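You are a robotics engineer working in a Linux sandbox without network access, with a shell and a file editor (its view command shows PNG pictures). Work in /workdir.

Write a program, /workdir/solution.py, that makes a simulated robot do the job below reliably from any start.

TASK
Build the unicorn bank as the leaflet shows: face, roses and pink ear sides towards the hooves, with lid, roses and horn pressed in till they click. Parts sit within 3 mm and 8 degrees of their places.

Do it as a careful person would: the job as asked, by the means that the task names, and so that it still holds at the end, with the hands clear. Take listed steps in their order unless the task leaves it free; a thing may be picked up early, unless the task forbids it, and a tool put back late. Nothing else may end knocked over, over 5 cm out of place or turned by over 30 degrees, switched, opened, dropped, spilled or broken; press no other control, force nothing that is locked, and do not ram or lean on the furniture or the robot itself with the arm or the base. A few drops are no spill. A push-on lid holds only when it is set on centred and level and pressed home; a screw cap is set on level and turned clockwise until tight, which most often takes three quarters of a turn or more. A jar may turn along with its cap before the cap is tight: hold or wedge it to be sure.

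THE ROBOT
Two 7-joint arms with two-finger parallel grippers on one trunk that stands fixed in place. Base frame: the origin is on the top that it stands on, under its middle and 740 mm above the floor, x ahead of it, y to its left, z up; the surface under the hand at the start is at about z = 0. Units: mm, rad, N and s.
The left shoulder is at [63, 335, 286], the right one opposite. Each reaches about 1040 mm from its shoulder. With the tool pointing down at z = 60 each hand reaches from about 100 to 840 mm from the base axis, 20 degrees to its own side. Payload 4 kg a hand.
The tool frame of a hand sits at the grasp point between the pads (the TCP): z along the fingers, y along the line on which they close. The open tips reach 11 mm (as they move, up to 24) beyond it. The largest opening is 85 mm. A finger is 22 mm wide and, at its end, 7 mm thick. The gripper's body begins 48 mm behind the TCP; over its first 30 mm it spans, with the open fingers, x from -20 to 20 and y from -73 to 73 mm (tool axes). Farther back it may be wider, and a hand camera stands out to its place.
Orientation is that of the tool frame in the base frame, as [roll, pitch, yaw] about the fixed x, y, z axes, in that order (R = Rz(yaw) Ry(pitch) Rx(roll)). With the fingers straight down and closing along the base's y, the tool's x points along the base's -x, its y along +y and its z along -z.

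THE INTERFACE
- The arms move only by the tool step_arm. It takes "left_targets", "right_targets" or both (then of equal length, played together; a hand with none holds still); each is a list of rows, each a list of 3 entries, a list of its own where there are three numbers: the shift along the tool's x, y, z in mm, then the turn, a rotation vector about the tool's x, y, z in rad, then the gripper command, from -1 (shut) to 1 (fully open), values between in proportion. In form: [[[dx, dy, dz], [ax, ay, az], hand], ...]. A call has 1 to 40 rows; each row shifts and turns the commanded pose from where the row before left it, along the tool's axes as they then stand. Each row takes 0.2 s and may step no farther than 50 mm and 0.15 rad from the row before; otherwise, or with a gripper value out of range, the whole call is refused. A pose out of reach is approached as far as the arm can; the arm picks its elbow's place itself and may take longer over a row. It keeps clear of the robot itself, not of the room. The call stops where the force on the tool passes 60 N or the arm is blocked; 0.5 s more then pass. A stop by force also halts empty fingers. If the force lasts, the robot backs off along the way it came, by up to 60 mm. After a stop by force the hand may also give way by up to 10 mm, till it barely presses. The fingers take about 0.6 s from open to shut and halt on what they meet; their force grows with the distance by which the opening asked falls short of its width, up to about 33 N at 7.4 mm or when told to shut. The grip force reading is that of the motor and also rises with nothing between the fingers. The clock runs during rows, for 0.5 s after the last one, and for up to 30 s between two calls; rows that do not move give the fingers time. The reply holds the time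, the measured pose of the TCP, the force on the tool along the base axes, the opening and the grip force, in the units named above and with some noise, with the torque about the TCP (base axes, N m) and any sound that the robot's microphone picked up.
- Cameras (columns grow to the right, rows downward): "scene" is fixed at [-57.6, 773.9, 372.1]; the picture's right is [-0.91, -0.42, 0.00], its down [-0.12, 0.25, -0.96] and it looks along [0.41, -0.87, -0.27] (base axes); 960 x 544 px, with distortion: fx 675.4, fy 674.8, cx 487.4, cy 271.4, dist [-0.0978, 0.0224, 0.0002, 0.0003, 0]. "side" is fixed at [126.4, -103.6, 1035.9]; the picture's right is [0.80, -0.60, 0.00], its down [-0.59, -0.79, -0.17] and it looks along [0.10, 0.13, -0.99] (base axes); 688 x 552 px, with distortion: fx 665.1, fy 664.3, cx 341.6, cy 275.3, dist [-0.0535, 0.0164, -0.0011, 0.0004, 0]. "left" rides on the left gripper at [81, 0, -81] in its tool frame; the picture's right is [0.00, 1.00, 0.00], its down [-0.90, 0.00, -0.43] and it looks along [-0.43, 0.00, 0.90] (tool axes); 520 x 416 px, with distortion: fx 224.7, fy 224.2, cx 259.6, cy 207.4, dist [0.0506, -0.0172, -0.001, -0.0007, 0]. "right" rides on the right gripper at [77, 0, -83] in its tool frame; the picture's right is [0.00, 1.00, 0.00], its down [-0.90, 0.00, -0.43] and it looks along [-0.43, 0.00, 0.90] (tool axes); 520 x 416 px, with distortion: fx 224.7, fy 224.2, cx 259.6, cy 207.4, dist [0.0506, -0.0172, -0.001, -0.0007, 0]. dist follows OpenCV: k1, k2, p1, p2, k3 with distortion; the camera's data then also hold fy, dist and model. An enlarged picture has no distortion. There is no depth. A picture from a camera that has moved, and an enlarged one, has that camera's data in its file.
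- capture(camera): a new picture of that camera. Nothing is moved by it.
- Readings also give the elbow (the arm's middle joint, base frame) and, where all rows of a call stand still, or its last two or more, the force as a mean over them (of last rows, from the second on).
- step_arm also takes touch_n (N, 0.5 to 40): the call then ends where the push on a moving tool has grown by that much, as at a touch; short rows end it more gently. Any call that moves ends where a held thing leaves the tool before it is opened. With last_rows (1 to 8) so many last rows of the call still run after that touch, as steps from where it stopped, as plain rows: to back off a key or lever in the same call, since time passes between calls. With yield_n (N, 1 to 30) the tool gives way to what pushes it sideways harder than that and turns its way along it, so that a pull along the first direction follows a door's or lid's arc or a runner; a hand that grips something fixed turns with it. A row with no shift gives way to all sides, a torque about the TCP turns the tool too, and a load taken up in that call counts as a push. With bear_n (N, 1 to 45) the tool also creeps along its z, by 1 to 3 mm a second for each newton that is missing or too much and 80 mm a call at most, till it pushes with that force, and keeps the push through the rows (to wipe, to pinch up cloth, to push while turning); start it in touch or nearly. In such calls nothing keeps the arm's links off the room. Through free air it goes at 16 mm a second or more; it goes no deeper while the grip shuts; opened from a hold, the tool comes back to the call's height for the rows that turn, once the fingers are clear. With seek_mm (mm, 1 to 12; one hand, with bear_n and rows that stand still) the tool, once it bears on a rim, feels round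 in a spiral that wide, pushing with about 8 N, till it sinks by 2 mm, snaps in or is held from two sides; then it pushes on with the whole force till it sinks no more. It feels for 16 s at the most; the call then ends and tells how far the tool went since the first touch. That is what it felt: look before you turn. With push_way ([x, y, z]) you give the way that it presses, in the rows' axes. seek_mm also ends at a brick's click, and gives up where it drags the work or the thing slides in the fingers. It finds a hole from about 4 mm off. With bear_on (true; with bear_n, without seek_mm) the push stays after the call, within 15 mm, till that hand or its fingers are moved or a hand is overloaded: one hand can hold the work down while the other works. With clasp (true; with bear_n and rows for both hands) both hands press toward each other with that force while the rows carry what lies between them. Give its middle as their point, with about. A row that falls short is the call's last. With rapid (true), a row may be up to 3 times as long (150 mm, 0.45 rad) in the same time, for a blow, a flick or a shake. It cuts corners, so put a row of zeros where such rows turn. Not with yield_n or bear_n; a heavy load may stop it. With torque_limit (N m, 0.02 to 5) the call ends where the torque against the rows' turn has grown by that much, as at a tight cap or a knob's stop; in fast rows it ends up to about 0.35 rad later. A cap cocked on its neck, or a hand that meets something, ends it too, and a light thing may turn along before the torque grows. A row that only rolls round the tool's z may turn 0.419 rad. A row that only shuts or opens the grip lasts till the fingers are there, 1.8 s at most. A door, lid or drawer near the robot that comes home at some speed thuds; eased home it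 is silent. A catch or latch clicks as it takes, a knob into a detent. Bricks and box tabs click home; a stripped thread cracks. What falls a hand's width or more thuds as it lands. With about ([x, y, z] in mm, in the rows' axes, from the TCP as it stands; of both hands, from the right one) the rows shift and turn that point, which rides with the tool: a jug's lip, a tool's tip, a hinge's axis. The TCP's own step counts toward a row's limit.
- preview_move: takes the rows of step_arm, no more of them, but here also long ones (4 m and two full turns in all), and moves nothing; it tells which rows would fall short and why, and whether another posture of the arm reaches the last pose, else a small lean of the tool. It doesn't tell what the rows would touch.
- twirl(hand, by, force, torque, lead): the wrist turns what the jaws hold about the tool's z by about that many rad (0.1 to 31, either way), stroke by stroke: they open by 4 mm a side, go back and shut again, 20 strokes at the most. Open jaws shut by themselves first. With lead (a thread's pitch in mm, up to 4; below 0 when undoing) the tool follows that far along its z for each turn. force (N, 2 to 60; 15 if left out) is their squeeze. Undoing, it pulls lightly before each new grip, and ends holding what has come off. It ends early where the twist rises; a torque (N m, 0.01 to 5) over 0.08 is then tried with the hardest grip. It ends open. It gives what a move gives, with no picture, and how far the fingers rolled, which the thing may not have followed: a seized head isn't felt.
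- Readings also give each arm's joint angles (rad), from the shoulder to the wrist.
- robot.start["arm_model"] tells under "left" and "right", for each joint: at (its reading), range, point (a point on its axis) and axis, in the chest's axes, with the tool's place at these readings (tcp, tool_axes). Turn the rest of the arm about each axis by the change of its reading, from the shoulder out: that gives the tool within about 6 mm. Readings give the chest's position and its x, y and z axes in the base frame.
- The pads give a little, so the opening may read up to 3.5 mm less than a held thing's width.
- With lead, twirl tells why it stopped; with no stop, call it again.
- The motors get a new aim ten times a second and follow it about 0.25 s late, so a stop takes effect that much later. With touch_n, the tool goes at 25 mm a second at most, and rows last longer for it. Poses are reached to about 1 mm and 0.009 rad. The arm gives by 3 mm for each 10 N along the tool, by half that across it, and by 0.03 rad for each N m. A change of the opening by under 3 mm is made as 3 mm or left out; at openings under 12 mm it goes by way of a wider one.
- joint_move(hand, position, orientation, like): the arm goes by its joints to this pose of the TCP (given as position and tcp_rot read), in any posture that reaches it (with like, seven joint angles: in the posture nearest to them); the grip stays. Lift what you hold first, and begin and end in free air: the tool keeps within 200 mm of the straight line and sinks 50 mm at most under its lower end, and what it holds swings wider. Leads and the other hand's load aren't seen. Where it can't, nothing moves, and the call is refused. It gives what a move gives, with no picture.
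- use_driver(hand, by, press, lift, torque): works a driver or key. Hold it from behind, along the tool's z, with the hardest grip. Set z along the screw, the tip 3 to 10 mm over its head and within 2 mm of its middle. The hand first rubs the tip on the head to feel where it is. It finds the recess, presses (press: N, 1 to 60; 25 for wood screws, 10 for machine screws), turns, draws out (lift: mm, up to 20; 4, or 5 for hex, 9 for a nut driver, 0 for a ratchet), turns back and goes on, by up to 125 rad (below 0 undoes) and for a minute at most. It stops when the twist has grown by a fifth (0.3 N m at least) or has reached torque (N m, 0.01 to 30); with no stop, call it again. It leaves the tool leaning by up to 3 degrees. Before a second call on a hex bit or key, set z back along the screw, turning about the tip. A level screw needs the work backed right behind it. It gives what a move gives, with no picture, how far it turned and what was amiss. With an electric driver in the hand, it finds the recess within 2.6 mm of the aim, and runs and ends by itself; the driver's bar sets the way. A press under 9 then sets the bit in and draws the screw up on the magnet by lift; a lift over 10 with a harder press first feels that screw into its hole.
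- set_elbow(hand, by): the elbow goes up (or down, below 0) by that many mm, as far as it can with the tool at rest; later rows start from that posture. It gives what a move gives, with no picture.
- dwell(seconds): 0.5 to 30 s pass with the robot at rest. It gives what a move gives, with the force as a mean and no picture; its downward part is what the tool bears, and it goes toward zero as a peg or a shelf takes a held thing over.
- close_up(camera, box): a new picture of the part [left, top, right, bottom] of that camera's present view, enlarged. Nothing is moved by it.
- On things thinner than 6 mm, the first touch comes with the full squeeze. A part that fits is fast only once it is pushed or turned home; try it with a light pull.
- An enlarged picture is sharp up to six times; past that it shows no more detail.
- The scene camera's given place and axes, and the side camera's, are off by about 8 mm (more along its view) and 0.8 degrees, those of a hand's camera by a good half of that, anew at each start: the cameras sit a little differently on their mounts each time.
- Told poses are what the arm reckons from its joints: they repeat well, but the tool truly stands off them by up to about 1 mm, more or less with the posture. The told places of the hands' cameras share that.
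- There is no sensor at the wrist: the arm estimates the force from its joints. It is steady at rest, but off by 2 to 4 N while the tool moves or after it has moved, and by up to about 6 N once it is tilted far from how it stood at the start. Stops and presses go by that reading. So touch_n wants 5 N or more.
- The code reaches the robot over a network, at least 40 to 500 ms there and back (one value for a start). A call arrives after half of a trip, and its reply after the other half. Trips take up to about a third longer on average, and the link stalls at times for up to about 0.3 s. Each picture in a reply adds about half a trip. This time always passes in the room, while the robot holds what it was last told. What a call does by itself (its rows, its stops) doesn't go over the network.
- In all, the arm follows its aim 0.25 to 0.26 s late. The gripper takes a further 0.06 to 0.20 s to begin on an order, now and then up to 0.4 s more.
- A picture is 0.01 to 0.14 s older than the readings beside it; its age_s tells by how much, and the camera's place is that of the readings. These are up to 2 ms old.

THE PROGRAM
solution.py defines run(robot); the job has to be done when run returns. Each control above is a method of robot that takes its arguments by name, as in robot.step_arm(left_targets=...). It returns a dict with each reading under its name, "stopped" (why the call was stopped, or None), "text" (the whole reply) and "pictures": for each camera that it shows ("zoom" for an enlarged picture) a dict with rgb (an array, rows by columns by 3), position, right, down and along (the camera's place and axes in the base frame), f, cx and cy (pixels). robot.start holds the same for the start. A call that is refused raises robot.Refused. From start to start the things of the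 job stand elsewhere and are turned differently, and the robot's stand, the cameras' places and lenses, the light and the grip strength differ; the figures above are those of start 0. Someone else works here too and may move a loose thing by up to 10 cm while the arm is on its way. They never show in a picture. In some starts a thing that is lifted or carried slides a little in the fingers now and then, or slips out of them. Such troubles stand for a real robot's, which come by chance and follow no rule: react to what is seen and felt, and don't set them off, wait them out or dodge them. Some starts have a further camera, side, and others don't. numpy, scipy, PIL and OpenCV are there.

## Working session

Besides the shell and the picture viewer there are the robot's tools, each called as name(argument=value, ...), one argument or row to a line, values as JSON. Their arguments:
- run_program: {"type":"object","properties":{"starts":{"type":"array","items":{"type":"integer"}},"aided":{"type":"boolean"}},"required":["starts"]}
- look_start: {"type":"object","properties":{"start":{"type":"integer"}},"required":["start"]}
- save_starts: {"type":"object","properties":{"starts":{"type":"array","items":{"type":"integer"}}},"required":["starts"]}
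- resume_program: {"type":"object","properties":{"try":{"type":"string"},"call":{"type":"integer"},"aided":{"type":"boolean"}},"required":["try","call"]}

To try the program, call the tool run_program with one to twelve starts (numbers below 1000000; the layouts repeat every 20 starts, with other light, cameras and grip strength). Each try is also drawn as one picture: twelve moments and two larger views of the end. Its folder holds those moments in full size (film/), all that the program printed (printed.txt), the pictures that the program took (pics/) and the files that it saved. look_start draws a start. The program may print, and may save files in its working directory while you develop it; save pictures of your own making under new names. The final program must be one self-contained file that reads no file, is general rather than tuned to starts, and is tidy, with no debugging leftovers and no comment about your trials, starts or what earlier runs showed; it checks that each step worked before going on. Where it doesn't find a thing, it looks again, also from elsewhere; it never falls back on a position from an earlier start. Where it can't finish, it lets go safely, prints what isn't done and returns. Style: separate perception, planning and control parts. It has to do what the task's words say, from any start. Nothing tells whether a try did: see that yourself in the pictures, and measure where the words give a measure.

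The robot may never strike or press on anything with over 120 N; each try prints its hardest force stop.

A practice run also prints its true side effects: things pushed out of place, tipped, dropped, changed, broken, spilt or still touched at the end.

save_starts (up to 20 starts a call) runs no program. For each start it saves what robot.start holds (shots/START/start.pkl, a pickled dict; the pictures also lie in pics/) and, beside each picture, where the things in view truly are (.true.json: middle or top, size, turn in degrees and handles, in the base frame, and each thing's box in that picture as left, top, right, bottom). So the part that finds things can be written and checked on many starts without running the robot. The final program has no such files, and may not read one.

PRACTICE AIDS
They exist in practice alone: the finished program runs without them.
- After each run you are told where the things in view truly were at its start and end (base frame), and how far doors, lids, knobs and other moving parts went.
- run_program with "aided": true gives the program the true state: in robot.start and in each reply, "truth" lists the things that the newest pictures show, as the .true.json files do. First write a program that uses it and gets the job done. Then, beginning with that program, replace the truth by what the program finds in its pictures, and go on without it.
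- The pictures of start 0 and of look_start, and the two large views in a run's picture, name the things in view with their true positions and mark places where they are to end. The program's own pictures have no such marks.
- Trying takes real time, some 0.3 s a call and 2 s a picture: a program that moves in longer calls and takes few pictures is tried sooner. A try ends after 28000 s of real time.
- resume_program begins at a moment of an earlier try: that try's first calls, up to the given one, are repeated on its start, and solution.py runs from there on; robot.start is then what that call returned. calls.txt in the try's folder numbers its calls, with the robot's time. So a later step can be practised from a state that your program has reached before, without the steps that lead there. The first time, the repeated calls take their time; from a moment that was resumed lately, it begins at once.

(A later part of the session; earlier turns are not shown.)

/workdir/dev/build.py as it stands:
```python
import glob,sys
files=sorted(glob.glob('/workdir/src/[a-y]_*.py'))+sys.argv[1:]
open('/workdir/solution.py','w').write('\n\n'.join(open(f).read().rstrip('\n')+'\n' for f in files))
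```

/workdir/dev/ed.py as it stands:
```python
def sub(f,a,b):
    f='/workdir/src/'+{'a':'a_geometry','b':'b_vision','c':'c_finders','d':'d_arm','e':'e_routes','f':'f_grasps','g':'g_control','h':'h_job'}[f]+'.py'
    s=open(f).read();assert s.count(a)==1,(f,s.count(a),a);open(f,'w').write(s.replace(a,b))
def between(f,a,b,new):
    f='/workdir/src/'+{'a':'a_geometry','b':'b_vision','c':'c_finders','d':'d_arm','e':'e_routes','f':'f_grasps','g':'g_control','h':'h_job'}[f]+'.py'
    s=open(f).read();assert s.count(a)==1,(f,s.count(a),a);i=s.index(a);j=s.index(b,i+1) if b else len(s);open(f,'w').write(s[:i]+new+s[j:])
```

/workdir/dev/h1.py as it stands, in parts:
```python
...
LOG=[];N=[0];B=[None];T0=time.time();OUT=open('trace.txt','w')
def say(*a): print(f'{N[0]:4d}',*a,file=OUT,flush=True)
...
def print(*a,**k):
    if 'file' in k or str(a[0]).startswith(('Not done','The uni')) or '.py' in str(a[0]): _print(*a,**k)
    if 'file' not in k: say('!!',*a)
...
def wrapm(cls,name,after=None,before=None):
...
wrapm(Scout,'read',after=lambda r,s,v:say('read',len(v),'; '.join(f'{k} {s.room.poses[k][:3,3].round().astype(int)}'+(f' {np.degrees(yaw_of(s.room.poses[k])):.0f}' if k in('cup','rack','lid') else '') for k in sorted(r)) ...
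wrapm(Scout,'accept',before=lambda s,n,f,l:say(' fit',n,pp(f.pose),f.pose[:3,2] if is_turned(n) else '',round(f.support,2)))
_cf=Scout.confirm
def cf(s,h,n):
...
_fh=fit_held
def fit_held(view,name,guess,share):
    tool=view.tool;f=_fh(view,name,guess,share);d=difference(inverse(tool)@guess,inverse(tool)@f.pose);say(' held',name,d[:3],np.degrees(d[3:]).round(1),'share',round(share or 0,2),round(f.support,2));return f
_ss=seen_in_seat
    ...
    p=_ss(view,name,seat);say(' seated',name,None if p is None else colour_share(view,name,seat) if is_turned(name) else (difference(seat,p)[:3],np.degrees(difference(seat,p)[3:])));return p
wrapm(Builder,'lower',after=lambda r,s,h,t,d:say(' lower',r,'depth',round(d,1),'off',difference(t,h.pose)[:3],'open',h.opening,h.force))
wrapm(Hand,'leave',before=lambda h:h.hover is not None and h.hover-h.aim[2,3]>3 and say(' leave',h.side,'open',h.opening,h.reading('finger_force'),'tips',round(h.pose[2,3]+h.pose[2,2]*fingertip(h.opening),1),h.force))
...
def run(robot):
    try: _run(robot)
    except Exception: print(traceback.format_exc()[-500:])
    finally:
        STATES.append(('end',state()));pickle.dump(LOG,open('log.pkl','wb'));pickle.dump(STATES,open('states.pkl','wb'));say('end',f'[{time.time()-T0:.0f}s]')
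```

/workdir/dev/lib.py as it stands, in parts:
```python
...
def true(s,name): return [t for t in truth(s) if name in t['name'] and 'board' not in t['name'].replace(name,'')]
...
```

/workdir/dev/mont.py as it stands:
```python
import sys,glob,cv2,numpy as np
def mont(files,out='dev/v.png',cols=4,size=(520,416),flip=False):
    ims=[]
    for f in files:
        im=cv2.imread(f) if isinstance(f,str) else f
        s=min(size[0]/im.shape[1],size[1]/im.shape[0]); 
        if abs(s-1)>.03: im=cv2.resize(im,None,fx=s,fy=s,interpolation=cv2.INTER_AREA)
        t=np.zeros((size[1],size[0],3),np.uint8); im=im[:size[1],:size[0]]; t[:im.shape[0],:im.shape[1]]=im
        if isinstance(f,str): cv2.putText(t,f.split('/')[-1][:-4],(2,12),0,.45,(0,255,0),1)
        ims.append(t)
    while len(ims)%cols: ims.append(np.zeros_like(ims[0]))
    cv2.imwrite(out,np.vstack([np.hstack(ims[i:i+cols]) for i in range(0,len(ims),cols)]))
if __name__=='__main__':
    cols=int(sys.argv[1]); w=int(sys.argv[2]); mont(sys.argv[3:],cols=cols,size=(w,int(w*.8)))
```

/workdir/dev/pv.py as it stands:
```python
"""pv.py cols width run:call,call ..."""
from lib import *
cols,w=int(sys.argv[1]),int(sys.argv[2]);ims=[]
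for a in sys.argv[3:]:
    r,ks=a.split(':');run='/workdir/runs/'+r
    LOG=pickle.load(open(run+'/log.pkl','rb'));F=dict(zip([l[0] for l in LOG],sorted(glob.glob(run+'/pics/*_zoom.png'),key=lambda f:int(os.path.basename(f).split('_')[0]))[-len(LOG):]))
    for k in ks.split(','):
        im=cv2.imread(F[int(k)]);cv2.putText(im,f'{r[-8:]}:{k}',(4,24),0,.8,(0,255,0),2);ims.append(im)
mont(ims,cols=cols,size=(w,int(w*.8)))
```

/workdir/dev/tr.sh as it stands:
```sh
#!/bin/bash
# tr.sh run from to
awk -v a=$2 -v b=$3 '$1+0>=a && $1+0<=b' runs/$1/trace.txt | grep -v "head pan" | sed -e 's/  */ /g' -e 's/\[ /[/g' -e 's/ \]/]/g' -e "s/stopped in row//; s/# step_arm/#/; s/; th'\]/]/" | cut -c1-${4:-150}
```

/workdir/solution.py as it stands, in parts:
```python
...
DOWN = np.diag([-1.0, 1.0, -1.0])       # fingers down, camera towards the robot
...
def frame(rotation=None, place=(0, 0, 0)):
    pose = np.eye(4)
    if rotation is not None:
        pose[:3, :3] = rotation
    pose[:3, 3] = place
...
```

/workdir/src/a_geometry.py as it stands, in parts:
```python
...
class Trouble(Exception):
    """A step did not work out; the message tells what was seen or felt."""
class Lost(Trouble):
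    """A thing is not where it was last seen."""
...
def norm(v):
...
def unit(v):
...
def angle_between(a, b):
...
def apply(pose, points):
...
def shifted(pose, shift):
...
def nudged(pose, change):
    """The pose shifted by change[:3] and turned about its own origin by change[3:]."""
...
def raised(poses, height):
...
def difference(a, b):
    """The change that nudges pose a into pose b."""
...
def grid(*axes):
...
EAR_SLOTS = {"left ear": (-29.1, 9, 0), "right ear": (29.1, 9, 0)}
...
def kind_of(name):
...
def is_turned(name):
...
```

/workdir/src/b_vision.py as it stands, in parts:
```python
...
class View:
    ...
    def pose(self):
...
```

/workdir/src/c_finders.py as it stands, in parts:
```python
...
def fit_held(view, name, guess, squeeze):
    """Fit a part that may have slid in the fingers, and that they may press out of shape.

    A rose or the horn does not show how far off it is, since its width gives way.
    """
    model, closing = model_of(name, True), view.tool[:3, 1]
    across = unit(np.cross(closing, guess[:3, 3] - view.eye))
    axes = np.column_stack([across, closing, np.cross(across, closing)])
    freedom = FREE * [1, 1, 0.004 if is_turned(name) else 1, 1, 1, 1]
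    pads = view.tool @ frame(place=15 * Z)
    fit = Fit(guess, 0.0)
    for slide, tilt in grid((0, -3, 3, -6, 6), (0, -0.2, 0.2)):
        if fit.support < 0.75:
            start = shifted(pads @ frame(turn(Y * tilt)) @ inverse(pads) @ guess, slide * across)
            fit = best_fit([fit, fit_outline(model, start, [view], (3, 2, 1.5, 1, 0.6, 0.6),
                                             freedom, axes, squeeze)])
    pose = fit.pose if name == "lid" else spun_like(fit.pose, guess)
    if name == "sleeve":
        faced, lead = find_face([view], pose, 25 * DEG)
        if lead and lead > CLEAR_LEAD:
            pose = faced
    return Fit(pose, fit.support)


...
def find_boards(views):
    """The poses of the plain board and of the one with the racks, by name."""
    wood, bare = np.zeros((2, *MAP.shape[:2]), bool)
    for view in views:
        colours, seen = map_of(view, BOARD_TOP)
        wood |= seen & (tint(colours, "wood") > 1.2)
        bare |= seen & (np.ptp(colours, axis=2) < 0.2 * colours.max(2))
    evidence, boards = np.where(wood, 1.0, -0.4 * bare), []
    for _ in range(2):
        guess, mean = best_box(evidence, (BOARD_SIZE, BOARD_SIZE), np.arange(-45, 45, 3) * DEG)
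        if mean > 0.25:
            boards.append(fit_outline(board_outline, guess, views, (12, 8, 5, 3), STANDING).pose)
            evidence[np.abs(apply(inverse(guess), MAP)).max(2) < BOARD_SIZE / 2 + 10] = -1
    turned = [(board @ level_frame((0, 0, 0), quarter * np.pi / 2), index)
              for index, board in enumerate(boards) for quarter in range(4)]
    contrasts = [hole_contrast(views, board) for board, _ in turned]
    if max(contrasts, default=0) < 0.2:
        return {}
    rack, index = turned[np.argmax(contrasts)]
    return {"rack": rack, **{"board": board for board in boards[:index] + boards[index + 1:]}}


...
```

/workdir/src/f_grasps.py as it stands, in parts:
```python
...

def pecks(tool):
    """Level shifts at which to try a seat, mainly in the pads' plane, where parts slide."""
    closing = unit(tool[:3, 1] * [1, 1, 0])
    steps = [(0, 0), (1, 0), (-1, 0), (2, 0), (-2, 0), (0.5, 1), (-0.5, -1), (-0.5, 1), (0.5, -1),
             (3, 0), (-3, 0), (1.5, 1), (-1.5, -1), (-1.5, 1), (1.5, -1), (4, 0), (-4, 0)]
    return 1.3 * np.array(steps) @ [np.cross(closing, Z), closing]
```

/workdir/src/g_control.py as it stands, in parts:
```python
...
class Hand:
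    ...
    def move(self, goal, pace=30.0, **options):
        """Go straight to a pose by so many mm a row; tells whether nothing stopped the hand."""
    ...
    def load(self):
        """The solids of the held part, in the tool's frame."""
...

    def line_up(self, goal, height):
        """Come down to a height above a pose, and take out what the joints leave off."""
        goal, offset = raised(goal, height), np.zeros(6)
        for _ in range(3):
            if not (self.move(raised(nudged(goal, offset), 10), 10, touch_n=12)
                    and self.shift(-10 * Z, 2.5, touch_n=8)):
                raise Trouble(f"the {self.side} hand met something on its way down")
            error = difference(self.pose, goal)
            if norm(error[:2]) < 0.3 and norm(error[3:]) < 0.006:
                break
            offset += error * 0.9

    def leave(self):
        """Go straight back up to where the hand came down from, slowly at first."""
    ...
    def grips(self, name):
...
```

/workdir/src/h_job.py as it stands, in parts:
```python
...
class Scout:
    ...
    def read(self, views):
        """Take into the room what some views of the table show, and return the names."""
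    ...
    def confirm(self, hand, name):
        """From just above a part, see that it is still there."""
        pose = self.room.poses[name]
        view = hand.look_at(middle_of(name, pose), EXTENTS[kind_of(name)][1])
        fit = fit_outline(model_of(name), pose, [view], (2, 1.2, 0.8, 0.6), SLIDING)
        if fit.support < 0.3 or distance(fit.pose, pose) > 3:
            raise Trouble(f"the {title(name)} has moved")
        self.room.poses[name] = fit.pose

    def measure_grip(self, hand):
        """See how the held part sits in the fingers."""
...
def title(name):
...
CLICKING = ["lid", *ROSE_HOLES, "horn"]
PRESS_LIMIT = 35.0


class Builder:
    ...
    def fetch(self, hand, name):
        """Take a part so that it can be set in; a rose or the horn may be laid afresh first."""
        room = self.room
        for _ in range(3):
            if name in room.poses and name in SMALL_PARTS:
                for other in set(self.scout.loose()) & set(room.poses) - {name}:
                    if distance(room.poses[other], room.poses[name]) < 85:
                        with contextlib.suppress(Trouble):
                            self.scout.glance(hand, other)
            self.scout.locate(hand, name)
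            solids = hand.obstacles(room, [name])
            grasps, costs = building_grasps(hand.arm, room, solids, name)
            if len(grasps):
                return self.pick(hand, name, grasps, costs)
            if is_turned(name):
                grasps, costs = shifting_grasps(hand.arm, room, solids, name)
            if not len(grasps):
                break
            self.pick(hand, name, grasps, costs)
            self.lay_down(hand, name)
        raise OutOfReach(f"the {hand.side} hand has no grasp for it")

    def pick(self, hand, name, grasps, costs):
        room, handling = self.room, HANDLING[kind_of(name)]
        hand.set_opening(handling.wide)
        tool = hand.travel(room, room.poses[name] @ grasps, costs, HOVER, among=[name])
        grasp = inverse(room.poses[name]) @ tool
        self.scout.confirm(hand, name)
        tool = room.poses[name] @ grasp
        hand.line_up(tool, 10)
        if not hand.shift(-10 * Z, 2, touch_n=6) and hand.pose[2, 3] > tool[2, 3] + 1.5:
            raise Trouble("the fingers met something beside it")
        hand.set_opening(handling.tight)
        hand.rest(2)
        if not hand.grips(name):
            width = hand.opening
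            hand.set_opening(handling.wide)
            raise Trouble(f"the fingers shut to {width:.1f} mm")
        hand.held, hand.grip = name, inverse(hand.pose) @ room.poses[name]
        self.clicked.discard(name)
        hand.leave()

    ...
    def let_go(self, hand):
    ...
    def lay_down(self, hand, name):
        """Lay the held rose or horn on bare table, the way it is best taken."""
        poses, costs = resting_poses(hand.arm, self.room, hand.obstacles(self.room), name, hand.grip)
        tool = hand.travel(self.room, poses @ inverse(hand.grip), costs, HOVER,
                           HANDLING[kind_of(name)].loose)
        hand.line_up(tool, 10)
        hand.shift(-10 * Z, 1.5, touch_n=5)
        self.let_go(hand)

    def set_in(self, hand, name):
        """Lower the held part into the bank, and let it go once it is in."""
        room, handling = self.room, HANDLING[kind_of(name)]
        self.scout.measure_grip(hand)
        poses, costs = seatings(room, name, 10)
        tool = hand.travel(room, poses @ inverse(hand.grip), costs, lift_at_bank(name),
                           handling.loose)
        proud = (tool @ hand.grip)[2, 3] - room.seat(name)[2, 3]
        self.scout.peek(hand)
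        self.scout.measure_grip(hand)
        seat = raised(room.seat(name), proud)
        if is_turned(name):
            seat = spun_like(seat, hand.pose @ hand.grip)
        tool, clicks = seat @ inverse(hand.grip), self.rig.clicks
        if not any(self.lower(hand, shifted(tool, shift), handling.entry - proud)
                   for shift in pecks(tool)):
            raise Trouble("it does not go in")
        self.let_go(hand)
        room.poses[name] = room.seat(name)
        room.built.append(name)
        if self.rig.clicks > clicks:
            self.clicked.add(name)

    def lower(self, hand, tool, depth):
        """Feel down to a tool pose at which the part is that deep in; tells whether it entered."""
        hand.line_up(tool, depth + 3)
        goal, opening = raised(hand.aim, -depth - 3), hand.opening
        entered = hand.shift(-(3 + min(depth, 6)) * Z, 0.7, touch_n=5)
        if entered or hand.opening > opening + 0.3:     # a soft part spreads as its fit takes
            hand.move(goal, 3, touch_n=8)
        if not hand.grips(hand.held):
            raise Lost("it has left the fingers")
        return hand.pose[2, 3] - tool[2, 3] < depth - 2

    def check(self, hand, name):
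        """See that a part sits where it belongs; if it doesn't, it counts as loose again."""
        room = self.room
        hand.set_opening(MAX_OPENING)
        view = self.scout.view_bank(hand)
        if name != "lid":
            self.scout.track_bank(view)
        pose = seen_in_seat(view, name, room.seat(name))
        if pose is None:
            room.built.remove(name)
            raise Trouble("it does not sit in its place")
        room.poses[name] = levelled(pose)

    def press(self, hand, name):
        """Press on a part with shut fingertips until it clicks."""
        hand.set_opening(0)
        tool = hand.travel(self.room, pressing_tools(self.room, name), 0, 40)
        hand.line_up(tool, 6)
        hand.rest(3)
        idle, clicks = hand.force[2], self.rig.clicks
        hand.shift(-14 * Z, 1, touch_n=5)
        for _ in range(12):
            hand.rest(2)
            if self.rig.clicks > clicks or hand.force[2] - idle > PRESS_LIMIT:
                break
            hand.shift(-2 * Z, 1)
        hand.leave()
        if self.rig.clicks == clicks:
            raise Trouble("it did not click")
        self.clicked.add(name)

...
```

```bash
cd /workdir; cat > /tmp/e1.py <<'EOF'
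import sys; sys.path.insert(0,'dev')
from ed import sub, between
s=open('src/f_grasps.py').read()
i=s.index('def pecks(tool):')
s=s[:i]+'''def next_peck(tool, name, misses):
    """The level shift at which to try a seat next, when the part has missed it at these.

    A part is least sure to be where it seems in the plane of the pads, and a round one
    tends to sit a little deep between them.
    """
    closing = unit(tool[:3, 1] * [1, 1, 0])
    steps = grid(np.arange(-7, 7.1, 0.5), np.arange(-4, 4.1, 0.5))
    shifts = steps @ [np.cross(closing, Z), closing]
    likeliest, doubt, play = ((1, 0), (4, 2), 1.3) if is_turned(name) else ((0, 0), (3, 2), 1.0)

    def enters(shift):
        return 1 / (1 + (norm(shifts - shift) / play) ** 6)

    belief = (1 + norm((steps - likeliest) / doubt) ** 2) ** -3
    for miss in misses:
        belief *= 1 - 0.95 * enters(miss * [1, 1, 0])
    return max(shifts, key=lambda shift: enters(shift) @ belief)


'''
open('src/f_grasps.py','w').write(s)
between('h','        tool, clicks = seat @ inverse(hand.grip), self.rig.clicks','        self.let_go(hand)\n        room.poses[name] = room.seat','''        clicks = self.rig.clicks
        self.insert(hand, seat @ inverse(hand.grip), handling.entry - proud)
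''')
between('h','    def lower(self, hand, tool, depth):','    def check(self, hand, name):','''    def insert(self, hand, tool, depth):
        """Feel for the way down to a tool pose at which the held part is that deep in."""
        name, misses = hand.held, []
        shift = next_peck(tool, name, misses)
        hand.line_up(shifted(tool, shift), depth + GAP)
        above = shifted(hand.aim, -shift)
        while not self.peck(hand, tool, depth):
            misses.append(difference(tool, hand.pose)[:3])
            if len(misses) == PECKS:
                raise Trouble("it does not go in")
            hand.shift((above[2, 3] - hand.aim[2, 3]) * Z, 3)
            hand.move(shifted(above, next_peck(tool, name, misses)), 3)

    def peck(self, hand, tool, depth):
        """Lower the held part from just above its seat; tells whether it went in."""
        goal, opening = raised(hand.aim, -depth - GAP), hand.opening
        entered = hand.shift(-(GAP + min(depth, 4.5)) * Z, 0.8, touch_n=5)
        if entered or hand.opening > opening + 0.3:     # a soft part spreads as its fit takes
            hand.move(goal, 3, touch_n=8)
        if not hand.grips(hand.held):
            raise Lost("it has left the fingers")
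        return depth - (hand.pose[2, 3] - tool[2, 3]) > max(2.5, depth / 2)

''')
between('h','        hand.line_up(tool, 6)\n','        if self.rig.clicks == clicks:','''        clicks = self.rig.clicks
        hand.line_up(tool, 8, 1.0)
        for force in PRESSES:
            if self.rig.clicks == clicks:
                hand.shift(-26 * Z, 1.3, touch_n=force)
        hand.leave()
''')
sub('h','PRESS_LIMIT = 35.0\n','''GAP, PECKS = 2.5, 16                    # a seat is tried from so high, and so many times at most
PRESSES = (18, 8, 8)                    # the steps (N) by which a push grows until a part clicks
''')
sub('h','''            raise Trouble(f"the {title(name)} has moved")
        self.room.poses[name] = fit.pose
''','''            raise Trouble(f"the {title(name)} has moved")
        if name not in EAR_SLOTS:       # an ear shows only its edge from here
            self.room.poses[name] = fit.pose
''')
sub('g','def line_up(self, goal, height):','def line_up(self, goal, height, within=0.5):')
sub('g','''        for _ in range(3):
            if not (self.move(raised(nudged(goal, offset), 10), 10, touch_n=12)
                    and self.shift(-10 * Z, 2.5, touch_n=8)):''','''        for _ in range(2):
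            if not (self.move(raised(nudged(goal, offset), 8), 10, touch_n=12)
                    and self.shift(-8 * Z, 2.7, touch_n=8)):''')
sub('g','if norm(error[:2]) < 0.3 and norm(error[3:]) < 0.006:','if norm(error[:2]) < within and norm(error[3:]) < within / 50:')
sub('c','''    across = unit(np.cross(closing, guess[:3, 3] - view.eye))
''','''    across = unit(np.cross(closing, guess[:3, 3] - view.eye))
    if is_turned(name):
        across = unit(guess[:3, 2] - closing * (closing @ guess[:3, 2]))
''')
sub('h','hand.line_up(tool, 10)\n        if not hand.shift(-10 * Z, 2','hand.line_up(tool, 10, 0.7)\n        if not hand.shift(-10 * Z, 2')
sub('h','        hand.line_up(tool, 10)\n        hand.shift(-10 * Z, 1.5','        hand.line_up(tool, 10, 3.0)\n        hand.shift(-10 * Z, 1.5')
h=open('dev/h1.py').read()
h=h.replace("""wrapm(Builder,'lower',after=lambda r,s,h,t,d:say(' lower',r,'depth',round(d,1),'off',difference(t,h.pose)[:3],'open',h.opening,h.force))""",
"""def ax(t): c=unit(t[:3,1]*[1,1,0]);return np.array([np.cross(c,Z),c,Z])
wrapm(Builder,'peck',after=lambda r,s,h,t,d:say(' peck',r,'depth',round(d,1),'off',(ax(t)@difference(t,h.pose)[:3]).round(1),'open',h.opening))
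def tn(name): return {'rose':name,'ear':'foam ear','lid':'maned','sleeve':'face sleeve','horn':'horn','cup':'bank cup'}[kind_of(name)]
def terr(name,pose):
    if not TRUTH: return None
    c=apply(pose,{'rose':(0,0,2.5),'horn':(0,0,24.25),'ear':(0,0,13.75),'lid':(0,0,5.6),'sleeve':(0,0,-42.5),'cup':(0,-8,45)}[kind_of(name)])
    d=[np.array(t['centre'])-c for t in TRUTH[-1][1] if tn(name) in t['name'] and 'rack' not in t['name'] and 'block' not in t['name']]
    return min(d,key=norm).round(1) if d else None
def ins(s,h,t,d):
    a,b=terr(h.held,h.pose@h.grip),terr('lid',s.room.poses['lid']) if 'lid' in s.room.built else terr('cup',s.room.poses['cup'])
    say(' insert slant',round(np.degrees(angle_between(t[:3,2],-Z))),*([] if a is None or b is None else ['true-est part',(ax(t)@a).round(1),'bank',(ax(t)@b).round(1)]))
wrapm(Builder,'insert',before=ins)""")
h=h.replace("    N[0]+=1\n","    N[0]+=1\n    if r.get('truth') and r.get('pictures'): TRUTH.append((N[0],r['truth']['things'] if isinstance(r['truth'],dict) else r['truth']))\n")
h=h.replace("LOG=[];","TRUTH=[];HELD=[];LOG=[];")
h=h.replace("round(f.support,2)))\n_cf","round(f.support,2),terr(n,f.pose) if TRUTH else ''))\n_cf")
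h=h.replace("    tool=view.tool;f=_fh(","    HELD.append((N[0],name,guess));tool=view.tool;f=_fh(")
h=h.replace("pickle.dump(LOG,open('log.pkl','wb'));","pickle.dump(LOG,open('log.pkl','wb'));pickle.dump((TRUTH,HELD),open('truth.pkl','wb'));")
open('dev/h1.py','w').write(h)
EOF
python3 /tmp/e1.py; cat dev/ed.py; python3 - <<'EOF'
import json
print([t['name'] for t in json.load(open('/workdir/shots/3/pics/000_side.true.json'))['things']])
EOF
grep -n "insert(hand" -B8 -A8 src/h_job.py | sed -n 1,30p; grep -n "def press" -A18 src/h_job.py
```

```text
def sub(f,a,b):
    f='/workdir/src/'+{'a':'a_geometry','b':'b_vision','c':'c_finders','d':'d_arm','e':'e_routes','f':'f_grasps','g':'g_control','h':'h_job'}[f]+'.py'
    s=open(f).read();assert s.count(a)==1,(f,s.count(a),a);open(f,'w').write(s.replace(a,b))
def between(f,a,b,new):
    f='/workdir/src/'+{'a':'a_geometry','b':'b_vision','c':'c_finders','d':'d_arm','e':'e_routes','f':'f_grasps','g':'g_control','h':'h_job'}[f]+'.py'
    s=open(f).read();assert s.count(a)==1,(f,s.count(a),a);i=s.index(a);j=s.index(b,i+1) if b else len(s);open(f,'w').write(s[:i]+new+s[j:])
['bank cup', 'face sleeve', 'foam ear', 'foam ear', 'maned bank lid', 'peg rose', 'peg rose', 'peg rose', 'peg horn', 'bank second parts board', 'bank first parts board', 'leaflet']
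430-                           handling.loose)
431-        proud = (tool @ hand.grip)[2, 3] - room.seat(name)[2, 3]
432-        self.scout.peek(hand)
433-        self.scout.measure_grip(hand)
434-        seat = raised(room.seat(name), proud)
435-        if is_turned(name):
436-            seat = spun_like(seat, hand.pose @ hand.grip)
437-        clicks = self.rig.clicks
438:        self.insert(hand, seat @ inverse(hand.grip), handling.entry - proud)
439-        self.let_go(hand)
440-        room.poses[name] = room.seat(name)
441-        room.built.append(name)
442-        if self.rig.clicks > clicks:
443-            self.clicked.add(name)
444-
445-    def insert(self, hand, tool, depth):
446-        """Feel for the way down to a tool pose at which the held part is that deep in."""
481:    def press(self, hand, name):
482-        """Press on a part with shut fingertips until it clicks."""
483-        hand.set_opening(0)
484-        tool = hand.travel(self.room, pressing_tools(self.room, name), 0, 40)
485-        clicks = self.rig.clicks
486-        hand.line_up(tool, 8, 1.0)
487-        for force in PRESSES:
488-            if self.rig.clicks == clicks:
489-                hand.shift(-26 * Z, 1.3, touch_n=force)
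490-        hand.leave()
491-        if self.rig.clicks == clicks:
492-            raise Trouble("it did not click")
493-        self.clicked.add(name)
494-
495-    def finish(self):
496-        self.withdraw()
497-        for hand in self.rig.hands:
498-            with contextlib.suppress(Trouble):
499-                self.scout.park(hand)
```

```bash
cd /workdir; python3 - <<'EOF'
import sys; sys.path.insert(0,'dev')
from ed import sub
sub('h','''        for force in PRESSES:
            if self.rig.clicks == clicks:
                hand.shift(-26 * Z, 1.3, touch_n=force)
''','''        goal = raised(hand.aim, -28)
        for force in PRESSES:
            if self.rig.clicks == clicks:
                hand.move(goal, 1.3, touch_n=force)
''')
h=open('dev/h1.py').read().replace("{'rose':name,","{'rose':'peg rose',").replace("for t in TRUTH[-1][1] if","for _,T in TRUTH[-2:] for t in T if")
open('dev/h1.py','w').write(h)
EOF
cat > /tmp/t.py <<'EOF'
exec(open('/workdir/dev/lib.py').read())
import time
for n in('pink','left ear'):
    m=[];t=time.time()
    for i in range(16): m.append(next_peck(frame(DOWN),n,m))
    print([tuple(x[:2]) for x in np.round(m,1).tolist()],time.time()-t)
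EOF
python3 /tmp/t.py; python3 dev/build.py dev/h1.py; python3 -c "import ast;ast.parse(open('solution.py').read())"
```

```text
[(1.0, 0.0), (-1.0, 0.0), (3.0, 0.0), (1.0, 1.5), (1.0, -1.5), (-2.5, 0.0), (4.5, 0.0), (-1.0, -1.5), (3.0, 1.5), (-1.0, 1.5), (3.0, -1.5), (-4.0, 0.0), (6.0, 0.0), (-3.0, -2.0), (5.0, 2.0), (-3.0, 2.0)] 0.3038957118988037
[(0.0, 0.0), (-1.5, 0.0), (1.5, 0.0), (0.0, -1.5), (0.0, 1.5), (-2.0, -1.0), (2.0, 1.0), (2.0, -1.0), (-2.0, 1.0), (-3.5, 0.0), (3.5, 0.0), (-1.0, -2.0), (1.0, 2.0), (1.0, -2.0), (-1.0, 2.0), (0.0, 0.0)] 0.3016774654388428
```

run_program(
  starts=[9,24,25,32],
  aided=true,
)

```text
start 9: the program ran to its end; ended at 1466 s after 571 calls; force stops 0; side effects: none; picture: runs/030_start9/film.png
truly, at the start (base frame, mm): bank cup middle [356.0, 21.0, 45.0], turned -91.0 degrees; face sleeve middle [444.0, 366.0, 48.0], turned -46.0 degrees; foam ear middle [338.0, -111.0, 35.0], turned -85.0 degrees; foam ear middle [343.0, -166.0, 35.0], turned -85.0 degrees; maned bank lid middle [372.0, 200.0, 28.0], turned -56.0 degrees; peg rose middle [460.0, -136.0, 10.0], turned -85.0 degrees; peg rose middle [187.0, -151.0, 10.0], turned 16.0 degrees; peg rose middle [197.0, -271.0, 10.0], turned -6.0 degrees; peg horn middle [155.0, -78.0, 8.0], turned -153.0 degrees; leaflet middle [614.0, 21.0, 133.0], turned -93.0 degrees; bank second parts board middle [303.0, -169.0, 11.0], turned -85.0 degrees; bank first parts board middle [322.0, 277.0, 5.0], turned -117.0 degrees
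truly, at the end (base frame, mm): bank cup middle [358.0, 19.0, 45.0], turned -91.0 degrees; face sleeve middle [366.0, 19.0, 47.0], turned -91.0 degrees; foam ear middle [375.0, 47.0, 108.0], turned -91.0 degrees; foam ear middle [375.0, -11.0, 108.0], turned -91.0 degrees; maned bank lid middle [366.0, 18.0, 99.0], turned -91.0 degrees; peg rose middle [344.0, 44.0, 96.0], turned 25.0 degrees; peg rose middle [332.0, 19.0, 96.0], turned -137.0 degrees; peg rose middle [343.0, -7.0, 96.0], turned 136.0 degrees; peg horn middle [155.0, -78.0, 8.0], turned -153.0 degrees
Not done: horn.

start 24: the program ran to its end; ended at 36 s after 8 calls; force stops 0; side effects: none; picture: runs/030_start24/film.png
truly, at the start (base frame, mm): bank cup middle [290.0, 7.0, 45.0], turned -81.0 degrees; face sleeve middle [377.0, 382.0, 47.0], turned 118.0 degrees; foam ear middle [332.0, -163.0, 35.0], turned -93.0 degrees; foam ear middle [329.0, -218.0, 35.0], turned -93.0 degrees; maned bank lid middle [259.0, 157.0, 28.0], turned 71.0 degrees; peg rose middle [451.0, -172.0, 10.0], turned 94.0 degrees; peg rose middle [402.0, 138.0, 14.0], turned -1.0 degrees; peg rose middle [408.0, -136.0, 10.0], turned 169.0 degrees; peg horn middle [254.0, -329.0, 12.0], turned -45.0 degrees; leaflet middle [599.0, -34.0, 133.0], turned -96.0 degrees; bank first parts board middle [328.0, 239.0, 5.0], turned -67.0 degrees; bank second parts board middle [289.0, -216.0, 11.0], turned -93.0 degrees
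truly, at the end (base frame, mm): bank cup middle [290.0, 7.0, 45.0], turned -81.0 degrees; face sleeve middle [377.0, 382.0, 47.0], turned 118.0 degrees; foam ear middle [332.0, -163.0, 35.0], turned -93.0 degrees; foam ear middle [329.0, -218.0, 35.0], turned -93.0 degrees; maned bank lid middle [259.0, 157.0, 28.0], turned 71.0 degrees; peg rose middle [451.0, -172.0, 10.0], turned 94.0 degrees; peg rose middle [402.0, 138.0, 14.0], turned -1.0 degrees; peg rose middle [408.0, -136.0, 10.0], turned 169.0 degrees; peg horn middle [254.0, -329.0, 12.0], turned -45.0 degrees
Not done: sleeve, lid, pink rose, blue rose, yellow rose, left ear, right ear, horn.

start 25: the program ran to its end; ended at 886 s after 436 calls; force stops 0; side effects: none; picture: runs/030_start25/film.png
truly, at the start (base frame, mm): bank cup middle [263.0, -57.0, 45.0], turned -83.0 degrees; face sleeve middle [284.0, 222.0, 52.0], turned -93.0 degrees; foam ear middle [302.0, -203.0, 35.0], turned -95.0 degrees; foam ear middle [297.0, -257.0, 35.0], turned -95.0 degrees; maned bank lid middle [124.0, 122.0, 26.0], turned -134.0 degrees; peg rose middle [397.0, -288.0, 10.0], turned -173.0 degrees; peg rose middle [363.0, -107.0, 10.0], turned 162.0 degrees; peg rose middle [373.0, -223.0, 11.0], turned -92.0 degrees; peg horn middle [131.0, -96.0, 8.0], turned 78.0 degrees; leaflet middle [512.0, -29.0, 133.0], turned -89.0 degrees; bank second parts board middle [257.0, -254.0, 11.0], turned -95.0 degrees; bank first parts board middle [238.0, 182.0, 5.0], turned -93.0 degrees
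truly, at the end (base frame, mm): bank cup middle [262.0, -57.0, 45.0], turned -84.0 degrees; face sleeve middle [270.0, -56.0, 47.0], turned -83.0 degrees; foam ear middle [276.0, -26.0, 108.0], turned -84.0 degrees; foam ear middle [282.0, -84.0, 108.0], turned -83.0 degrees; maned bank lid middle [270.0, -56.0, 99.0], turned -84.0 degrees; peg rose middle [245.0, -33.0, 96.0], turned 148.0 degrees; peg rose middle [236.0, -60.0, 96.0], turned 60.0 degrees; peg rose middle [251.0, -84.0, 96.0], turned -141.0 degrees; peg horn middle [266.0, -57.0, 117.0], turned 104.0 degrees; bank second parts board middle [257.0, -254.0, 11.0], turned -95.0 degrees
The unicorn bank is built.

start 32: the program ran to its end; ended at 212 s after 88 calls; force stops 0; side effects: kit bank lid is still touched; picture: runs/030_start32/film.png
truly, at the start (base frame, mm): bank cup middle [290.0, -28.0, 45.0], turned -91.0 degrees; face sleeve middle [355.0, 299.0, 48.0], turned 47.0 degrees; foam ear middle [365.0, -200.0, 35.0], turned -90.0 degrees; foam ear middle [365.0, -255.0, 35.0], turned -90.0 degrees; maned bank lid middle [190.0, 173.0, 28.0], turned 146.0 degrees; peg rose middle [454.0, -346.0, 10.0], turned -177.0 degrees; peg rose middle [184.0, -165.0, 10.0], turned -28.0 degrees; peg rose middle [228.0, -283.0, 19.0], turned 18.0 degrees; peg horn middle [351.0, -132.0, 8.0], turned 13.0 degrees; bank second parts board middle [325.0, -255.0, 11.0], turned -90.0 degrees; leaflet middle [554.0, -51.0, 133.0], turned -91.0 degrees; bank first parts board middle [285.0, 177.0, 5.0], turned -89.0 degrees
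truly, at the end (base frame, mm): bank cup middle [291.0, -24.0, 45.0], turned -90.0 degrees; face sleeve middle [299.0, -24.0, 47.0], turned -90.0 degrees; foam ear middle [365.0, -200.0, 35.0], turned -90.0 degrees; foam ear middle [365.0, -255.0, 35.0], turned -90.0 degrees; maned bank lid middle [250.0, 546.0, 365.0], turned 0.0 degrees; peg rose middle [454.0, -346.0, 10.0], turned -177.0 degrees; peg rose middle [184.0, -165.0, 10.0], turned -28.0 degrees; peg rose middle [228.0, -283.0, 19.0], turned 18.0 degrees; peg horn middle [351.0, -132.0, 8.0], turned 13.0 degrees; bank second parts board middle [325.0, -255.0, 11.0], turned -90.0 degrees
Not done: lid, pink rose, blue rose, yellow rose, left ear, right ear, horn.
```

```bash
cd /workdir; dev/tr.sh 030_start24 0 10 200; cat runs/030_start24/printed.txt; echo; dev/tr.sh 030_start32 30 100 150
```

```text
 0 survey [0s]
 7 read 2 lid [261 155 20] 70; pink [402 141 11]; sleeve [382 383 86]
 7 !! not found on the table: cup, leaflet, rack
 8 !! Not done: sleeve, lid, pink rose, blue rose, yellow rose, left ear, right ear, horn.
 8 end [26s]
Not done: sleeve, lid, pink rose, blue rose, yellow rose, left ear, right ear, horn.

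 30 fit lid [188.2 175.6 24.] yaw 145.9 tilt 0.1 1.0 [1.8 -2.6 -1.6]
 32 fit lid [191.2 176.3 23.5] yaw 146.0 tilt 0.2 1.0 [-1.2 -3.3 -1.1]
 34 fit lid [187.2 170.7 22.3] yaw 146.1 tilt 0.4 0.99 [2.8 2.3 0.1]
 34 fit lid [190.3 173.2 21.9] yaw 146.3 tilt 0.1 1 [-0.3 -0.2 0.5]
 36 fit sleeve [356.4 304.3 89.8] yaw 0.0 tilt 6.9 1.0 [-0.1 -0.3 0.4]
 38 fit sleeve [356.3 304.6 89.5] yaw 47.8 tilt 6.8 1.0 [0. -0.7 0.7]
 38 building_grasps 120 2.5 0.2s
 38 pick left sleeve [100s]
 40 grasp [40.7 -23.5 -12.03] point [-0. -0. -1.] cam [-0.5 -0.87 0.] tilt 7
 41 confirm [0.09 -0.27 0.01]
 46 leave left open 3.6 24.6 tips 73.7 [-0.5 1.9 2.5]
 48 set_in left sleeve [111s]
 49 held sleeve [-0.89 0.05 -0.72] [-0.2 0. 1.] share 0 0.85
 53 fit cup [297.4 -28.3 0.] yaw -90.6 tilt 0.0 0.65 [0.6 0.2 -0.]
 54 held sleeve [1.19 -1.69 -4.37] [-1.4 -0.6 -0.] share 0 0.45
 54 insert slant 1 true-est part [0.5 0.3 0.5] bank [0.4 0.5 0.]
 58 peck True depth 67.0 off [-0.6 0.4 -1.] open 3.1
 60 leave left open 22.1 0.2 tips 90.9 [-0.3 1.3 1.7]
 63 check left sleeve [134s]
 66 fit cup [299.4 -24. 0.] yaw -89.8 tilt 0.0 0.82 [-0.4 0. -0.]
 66 seated sleeve (array([0.2 , 0.18, -0.61]), array([-0.01, 0.03, -0.1]))
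 66 advance left lid [138s]
 68 fit lid [190. 173.4 21.7] yaw 146.4 tilt 0.1 1.0 [-0. -0.3 0.7]
 68 building_grasps 2 3.3 0.0s
 68 pick left lid [140s]
 70 grasp [-0. 18.19 9.77] point [0. -0.5 -0.87] cam [0. -0.87 0.5] tilt 30
 71 confirm [0.46 -0.24 0.02]
 76 leave left open 6.5 6.4 tips 31.1 [1.2 -1.2 0.5]
 78 set_in left lid [150s]
 79 held lid [0.29 0.49 -0.47] [2.3 -0.2 1.4] share 0.6 0.28
 79 !! lid: the lid does not show in the fingers
 79 advance left lid [152s]
 79 set_in left lid [152s]
 80 held lid [0.24 0.47 -0.4] [1.1 -0.1 0.7] share 0.6 0.28
 80 !! lid: the lid does not show in the fingers
 80 advance left lid [154s]
 80 set_in left lid [154s]
 81 held lid [0.24 -0.25 -0.41] [0.8 -0.3 0.5] share 0.6 0.28
 81 !! lid: the lid does not show in the fingers
 81 advance left lid [156s]
 81 set_in left lid [156s]
 82 held lid [0.24 0.49 -0.41] [0.9 -0.1 0.6] share 0.6 0.28
 82 !! lid: the lid does not show in the fingers
 82 advance left lid [158s]
 82 set_in left lid [158s]
 83 held lid [0.22 0.44 -0.37] [0.9 -0. 0.6] share 0.6 0.29
 83 !! lid: the lid does not show in the fingers
 83 advance left lid [160s]
 83 set_in left lid [160s]
 84 held lid [0.31 -0.25 -0.54] [3.2 -0.4 1.9] share 0.6 0.29
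 84 !! lid: the lid does not show in the fingers
 84 advance left lid [162s]
 84 set_in left lid [162s]
 85 held lid [0.32 -0.28 -0.54] [2.4 -0.5 1.5] share 0.6 0.28
 85 !! lid: the lid does not show in the fingers
 87 !! Not done: lid, pink rose, blue rose, yellow rose, left ear, right ear, horn.
 87 end [172s]
```

```bash
cd /workdir; cat > dev/st.sh <<'EOF'
#!/bin/bash
# st.sh run : key lines
grep "insert\|peck\|!!\|held\|stopped\|lay_down\|grasps" runs/$1/trace.txt | grep -v "TOUCH\|as much\|force on the tool\|the fo'" | sed -e 's/  */ /g' -e 's/\[ /[/g' -e 's/ \]/]/g' -e 's/share [0-9.]* //; s/depth/d/' | cut -c1-${2:-110}
EOF
chmod +x dev/st.sh; dev/st.sh 030_start25; echo; dev/st.sh 030_start9
```

```text
 33 building_grasps 92 2.8 0.1s
 44 held sleeve [-0.21 -0.24 -0.19] [0.1 0.3 1.] 0.95
 49 held sleeve [0.01 -0.05 -0.] [0. 0. -0.] 0.82
 49 insert slant 0 true-est part [0.9 0.5 0.6] bank [1. 1.3 0.]
 53 peck True d 67.0 off [0.6 0.1 -0.9] open 3.6
 63 building_grasps 1 3.6 0.0s
 74 held lid [0.2 -0.12 -0.13] [0.1 -0.1 0.1] 0.97
 80 held lid [-0.16 0.01 0.25] [-0. 0.3 0.] 0.98
 80 insert slant 45 true-est part [0.5 0.9 0.5] bank [0.7 1.9 0.]
 84 peck True d 6.0 off [-0.5 0.3 0.] open 8.0
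 130 building_grasps 0 0 0.2s
 130 shifting_grasps 36 3.9 1.3s
 141 lay_down right pink [204s]
 154 building_grasps 37 4.2 2.0s
 165 held pink [1.26 1.74 0.7] [-2.1 -1.4 3.6] 0.93
 171 held pink [0.01 -0.02 -0.02] [0. 0.3 -0.] 0.93
 171 insert slant 59 true-est part [-1.5 0.5 -0.4] bank [0.5 -0.1 0.5]
 175 peck True d 7.0 off [1.1 0.2 -0.2] open 22.0
 195 building_grasps 41 4.4 3.0s
 206 held blue [0.48 0.21 0.27] [0. -0.8 -0.1] 0.92
 212 held blue [-0.01 -0.04 -0.02] [0.1 0.4 -0.1] 0.87
 212 insert slant 60 true-est part [-0.1 -0.1 0.4] bank [0.6 0.2 0.4]
 216 peck True d 7.0 off [1. 0.2 -0.3] open 22.0
 237 building_grasps 37 3.7 1.7s
 248 held yellow [-0.25 -0.1 -0.26] [0.2 0. -0.2] 0.9
 254 held yellow [-0. 0.08 -0.] [0.1 -0.1 -0.1] 0.95
 254 insert slant 45 true-est part [0.2 -0.2 -0.3] bank [-0.1 0.2 0.3]
 258 peck True d 7.0 off [0.6 0.4 -0.4] open 22.0
 278 building_grasps 4 5.2 0.0s
 294 insert slant 15 true-est part [-5.4 -40.2 -0.6] bank [-0.7 -0.5 -0.1]
 298 peck True d 10.0 off [-0.2 -0.5 -0.5] open 3.2
 309 building_grasps 3 4.7 0.0s
 323 insert slant 15 true-est part [0. 0.3 0.5] bank [0.1 0.2 0.]
 327 peck True d 10.0 off [-0. 0.1 -1.] open 3.6
 335 !! horn: the horn has not been seen
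 369 building_grasps 0 0 1.8s
 369 shifting_grasps 59 3.0 5.0s
 380 lay_down right horn [552s]
 393 building_grasps 4 8.3 4.4s
 404 held horn [-0.08 -0.36 -0.11] [-0.1 -0.7 0.1] 0.76
 410 held horn [2.09 0.1 -2.59] [-0.1 2.9 0.1] 0.79
 410 insert slant 42 true-est part [-1. -0.6 -0.4] bank [0.8 -0. 0.1]
 413 peck False d 4.0 off [1.4 -0.1 3.3] open 19.6
 416 peck False d 4.0 off [-0.6 0.2 3.6] open 19.6
 420 peck True d 4.0 off [2.5 -0. 0.9] open 19.6
 436 !! The unicorn bank is built.

 28 building_grasps 106 2.4 0.2s
 41 held sleeve [0.24 -0.24 0.33] [-0. 0.1 0.] 0.8
 46 held sleeve [0.02 -0.02 0.08] [-0.1 0. 0.] 0.76
 46 insert slant 0 true-est part [-0.2 0.5 0.1] bank [-0.3 1.3 0.]
 52 peck True d 67.0 off [0.2 -0.6 -0.9] open 3.2
 62 building_grasps 13 2.4 0.1s
 73 held lid [0.3 -0.23 0.06] [-0.1 0.1 0.] 0.94
 79 held lid [-0.39 0.03 2.16] [-0. -4.4 0.] 0.94
 79 insert slant 4 true-est part [-0.4 0.6 1.2] bank [-0.6 0.6 0.]
 83 peck True d 6.0 off [0.6 0. -0.3] open 8.0
 129 building_grasps 0 0 0.4s
 129 shifting_grasps 8 6.3 1.8s
 139 lay_down right pink [211s]
 151 building_grasps 82 3.2 2.3s
 162 held pink [0.97 -0.77 0.32] [1.2 -0.5 -3.7] 0.91
 167 held pink [-0.36 0.16 -0.13] [-0.3 -1.7 0.5] 0.82
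 167 insert slant 70 true-est part [-4.2 -3.2 -2.3] bank [-1.4 -3. -1.]
 170 peck False d 7.0 off [1. -0.2 7.8] open 20.3
 173 peck False d 7.0 off [-1. 0.2 8.1] open 20.3
 177 peck True d 7.0 off [3.4 0.4 -0.2] open 20.3
 197 building_grasps 87 4.7 2.7s
 209 held blue [2.44 2.32 1.42] [-2.2 2.9 3.8] 0.98
 215 held blue [0.02 0.06 0.03] [-0. -0.4 0.2] 0.95
 215 insert slant 63 true-est part [1.9 -0.5 -0.3] bank [1.8 0.3 0.3]
 219 peck True d 7.0 off [0.8 0.1 -0.6] open 21.6
 237 building_grasps 0 0 0.3s
 237 shifting_grasps 0 0 1.5s
 237 !! yellow rose: the right hand has no grasp for it
 245 building_grasps 6 8.0 0.4s
 261 held yellow [0.29 0.03 0.11] [-0.8 -0.9 2.5] 0.85
 267 held yellow [0.11 0.28 0.04] [0.2 -6.9 0.4] 0.92
 267 insert slant 64 true-est part [-0.8 -0.1 -1.1] bank [0.4 0.8 0.]
 271 peck True d 5.5 off [1.3 -0.4 0.1] open 20.8
 293 building_grasps 7 4.1 0.0s
 311 insert slant 0 true-est part [39.6 1.7 1.5] bank [-0.8 1.7 -0.1]
 317 peck True d 10.0 off [0.4 -0.4 -0.1] open 3.2
 328 building_grasps 8 3.7 0.1s
 342 insert slant 15 true-est part [0.2 1.4 1.6] bank [-0.8 1.8 -0.1]
 346 peck True d 10.0 off [0.2 -0. -1.] open 3.2
 355 !! horn: the horn has not been seen
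 390 !! horn: not found on the table: horn
 390 !! horn: the horn has not been seen
 425 !! horn: not found on the table: horn
 425 !! horn: the horn has not been seen
 461 !! horn: not found on the table: horn
 461 !! horn: the horn has not been seen
 461 !! horn: the horn has not been seen
 497 !! horn: not found on the table: horn
 497 !! horn: the horn has not been seen
 533 !! horn: not found on the table: horn
 533 !! horn: the horn has not been seen
 569 !! horn: not found on the table: horn
 569 !! horn: the horn has not been seen
 570 !! Not done: horn.
```

```bash
cd /workdir; cat runs/030_start24/calls.txt; grep refused runs/030_start24/trace.txt; ls runs/030_start24; cat dev/route.py | head -30; python3 dev/pv.py 3 520 030_start32:71,79 030_start9:359,360 030_start9:355,356 2>&1 | tail -1; grep -n "read\|survey" runs/030_start9/trace.txt | cut -c1-260 | sed -n 1,12p
```

```text
1 3.7 s joint_move
2 5.8 s joint_move
3 17.9 s joint_move
4 22.6 s joint_move
5 31.8 s joint_move
6 32.1 s close_up
7 32.5 s close_up
8 35.3 s joint_move
calls.txt
film
film.png
log.pkl
pics
printed.txt
route0.pkl
route2.pkl
solution.py
start.pkl
states.pkl
trace.txt
truth.pkl
from lib import *
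ad,sol,sph,(start,tools,costs,opening,lift),near=pickle.load(open(sys.argv[1],'rb'))
arm=Arm.__new__(Arm);arm.__dict__=ad;sol=[Solid(*s) for s in sol];near=[Solid(*s) for s in near]
r=Router(arm,sol,opening,[]);r.spheres=sph
P,W=posture_costs(arm,tools,sol,lift);H=hand_costs(tools,opening,near+column_of(arm),lift)
i=(W.min(1)+H+costs).argmin();print('start',start,r.clearance(start[None]),'\n',tools[i],W[i].min(),H[i])
for h in (0,lift):
    p,e,s=arm.postures(raised(tools[i:i+1],h));k=np.argsort(-s[0])[:3];print(p[0,k],s[0,k],e[0,k])
    for so in sol:
        g=gaps(limb_spheres(arm,e[0,k],(raised(tools[i],h)[:3,3]-310*tools[i,:3,2])),[so]).min(-1)
        if g.min()<5: print('  limb',so.pose[:3,3],so.half,g)
for so in near:
    g=min(gaps(carried(tools[i:i+1],sp),[so]).min() for sp in (HAND_BODY,finger_points(opening)))
    if g<3: print('  hand',so.pose[:3,3],so.half,so.radius,g)
goal=arm.exact(P[i,W[i].argmin()],raised(tools[i],lift));print(goal,r.clearance(np.linspace(start,goal,12)),r.route(start,goal))
D=r.detours(start,goal);print(len(D),[(r.passable(start,d),r.passable(d,goal)) for d in D])
q=np.linspace(start,goal,12);T,e,w=arm.place(q);print(T[:,:3,3].round().T,w.round().T)
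for so in sol:
    g=min(gaps(carried(T,sph),[so]).min(),gaps(limb_spheres(arm,e,w),[so]).min())
    if g<3: print('  hit',so.pose[:3,3],so.half,so.radius,g)
KeyError: 360
1:   0 survey [0s]
2:  13 read 6 blue [ 461 -142   11]; board [328 280   0]; cup [369  22   0] -92; leaflet [526  18   0]; left ear [ 344 -115   21]; lid [376 201  22] -56; pink [ 197 -166   11]; rack [ 310 -174    0] -85; right ear [ 350 -170   21]; sleeve [452 372  89]; yellow
52: 112 survey [159s]
53: 124 read 6 blue [ 453 -139   11]; board [323 277   0]; cup [367  18   0] -91; leaflet [520  18   0]; left ear [ 337 -113   21]; pink [ 188 -159   11]; rack [ 302 -171    0] -85; right ear [ 342 -167   21]; yellow [ 198 -278   11]
173: 355 survey [521s]
174: 367 read 6 board [323 276   0]; cup [366  18   0] -91; leaflet [520  24   0]; rack [ 301 -170    0] -85
175: 372 read 8 board [323 276   0]; cup [366  18   0] -91; leaflet [520  24   0]; rack [ 301 -171    0] -85
176: 378 read 10 board [322 277   0]; cup [365  17   0] -93; leaflet [520  24   0]; rack [ 301 -171    0] -85
177: 381 read 12 board [322 276   0]; cup [365  17   0] -93; leaflet [520  24   0]; rack [ 302 -171    0] -86
178: 386 read 14 board [322 276   0]; cup [365  17   0] -93; leaflet [520  24   0]; rack [ 302 -170    0] -85
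179: 390 read 16 board [322 276   0]; cup [365  17   0] -93; leaflet [520  24   0]; rack [ 302 -170    0] -85
183: 390 survey [600s]
```

```bash
cd /workdir; python3 dev/route.py runs/030_start24/route0.pkl 2>&1 | cut -c1-200 | head -40; python3 - <<'EOF'
import pickle
L=pickle.load(open('/workdir/runs/030_start9/log.pkl','rb'));print([l[0] for l in L if 355<l[0]<392])
EOF
```

```text
start [-0.007  0.41  -0.684  1.616  0.272  1.213  2.412] [-29.395] 
 [[ -1.   0.   0. 250.]
 [  0.   1.   0. 560.]
 [  0.   0.  -1. 400.]
 [  0.   0.   0.   1.]] 0.6732907849691956 0.5607476635514019
[[-0.869 -0.048  0.     1.608 -0.     1.581 -2.273]
 [ 0.51  -0.161  1.167  1.608  0.148  1.597 -2.485]
 [ 0.894  0.161  1.975  1.608 -0.148  1.597 -2.06 ]] [0.461 0.445 0.445] [[ 46.942 319.876 706.119]
 [  0.917 368.19  701.135]
 [102.229 282.516 701.135]]
[[-0.869 -0.048  0.     1.608 -0.     1.581 -2.273]
 [ 0.51  -0.161  1.167  1.608  0.148  1.597 -2.485]
 [ 0.894  0.161  1.975  1.608 -0.148  1.597 -2.06 ]] [0.461 0.445 0.445] [[ 46.942 319.876 706.119]
 [  0.917 368.19  701.135]
 [102.229 282.516 701.135]]
[-0.876 -0.038  0.009  1.598  0.     1.581 -2.257] [-29.395 -40.43  -52.276 -64.826 -77.963 -72.234 -53.399 -28.565   1.787  37.04   40.     40.   ] None
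18 [(np.False_, np.False_), (np.False_, np.False_), (np.False_, np.False_), (np.False_, np.True_), (np.False_, np.True_), (np.False_, np.True_), (np.False_, np.True_), (np.False_, np.True_), (np.False
[[439. 452. 456. 454. 445. 429. 408. 382. 352. 320. 285. 250.]
 [136. 190. 243. 295. 344. 390. 431. 468. 500. 525. 546. 560.]
 [255. 267. 279. 291. 305. 319. 332. 346. 360. 374. 387. 400.]] [[439. 452. 459. 460. 454. 441. 422. 398. 367. 332. 293. 250.]
 [136. 181. 228. 276. 323. 368. 411. 451. 487. 517. 542. 560.]
 [565. 576. 588. 600. 613. 627. 641. 655. 669. 683. 696. 709.]]
  hit [625.    0.  642.5] [ 200.  2000.    47.5] 0.0 -77.962890625
[358, 359, 363, 364, 366, 367, 371, 372, 377, 378, 380, 381, 385, 386, 389, 390]
```

```bash
cd /workdir; python3 dev/pv.py 3 520 030_start32:71,79 030_start9:358,359,363,380 2>&1 | tail -1
```

```text
(no output)
```

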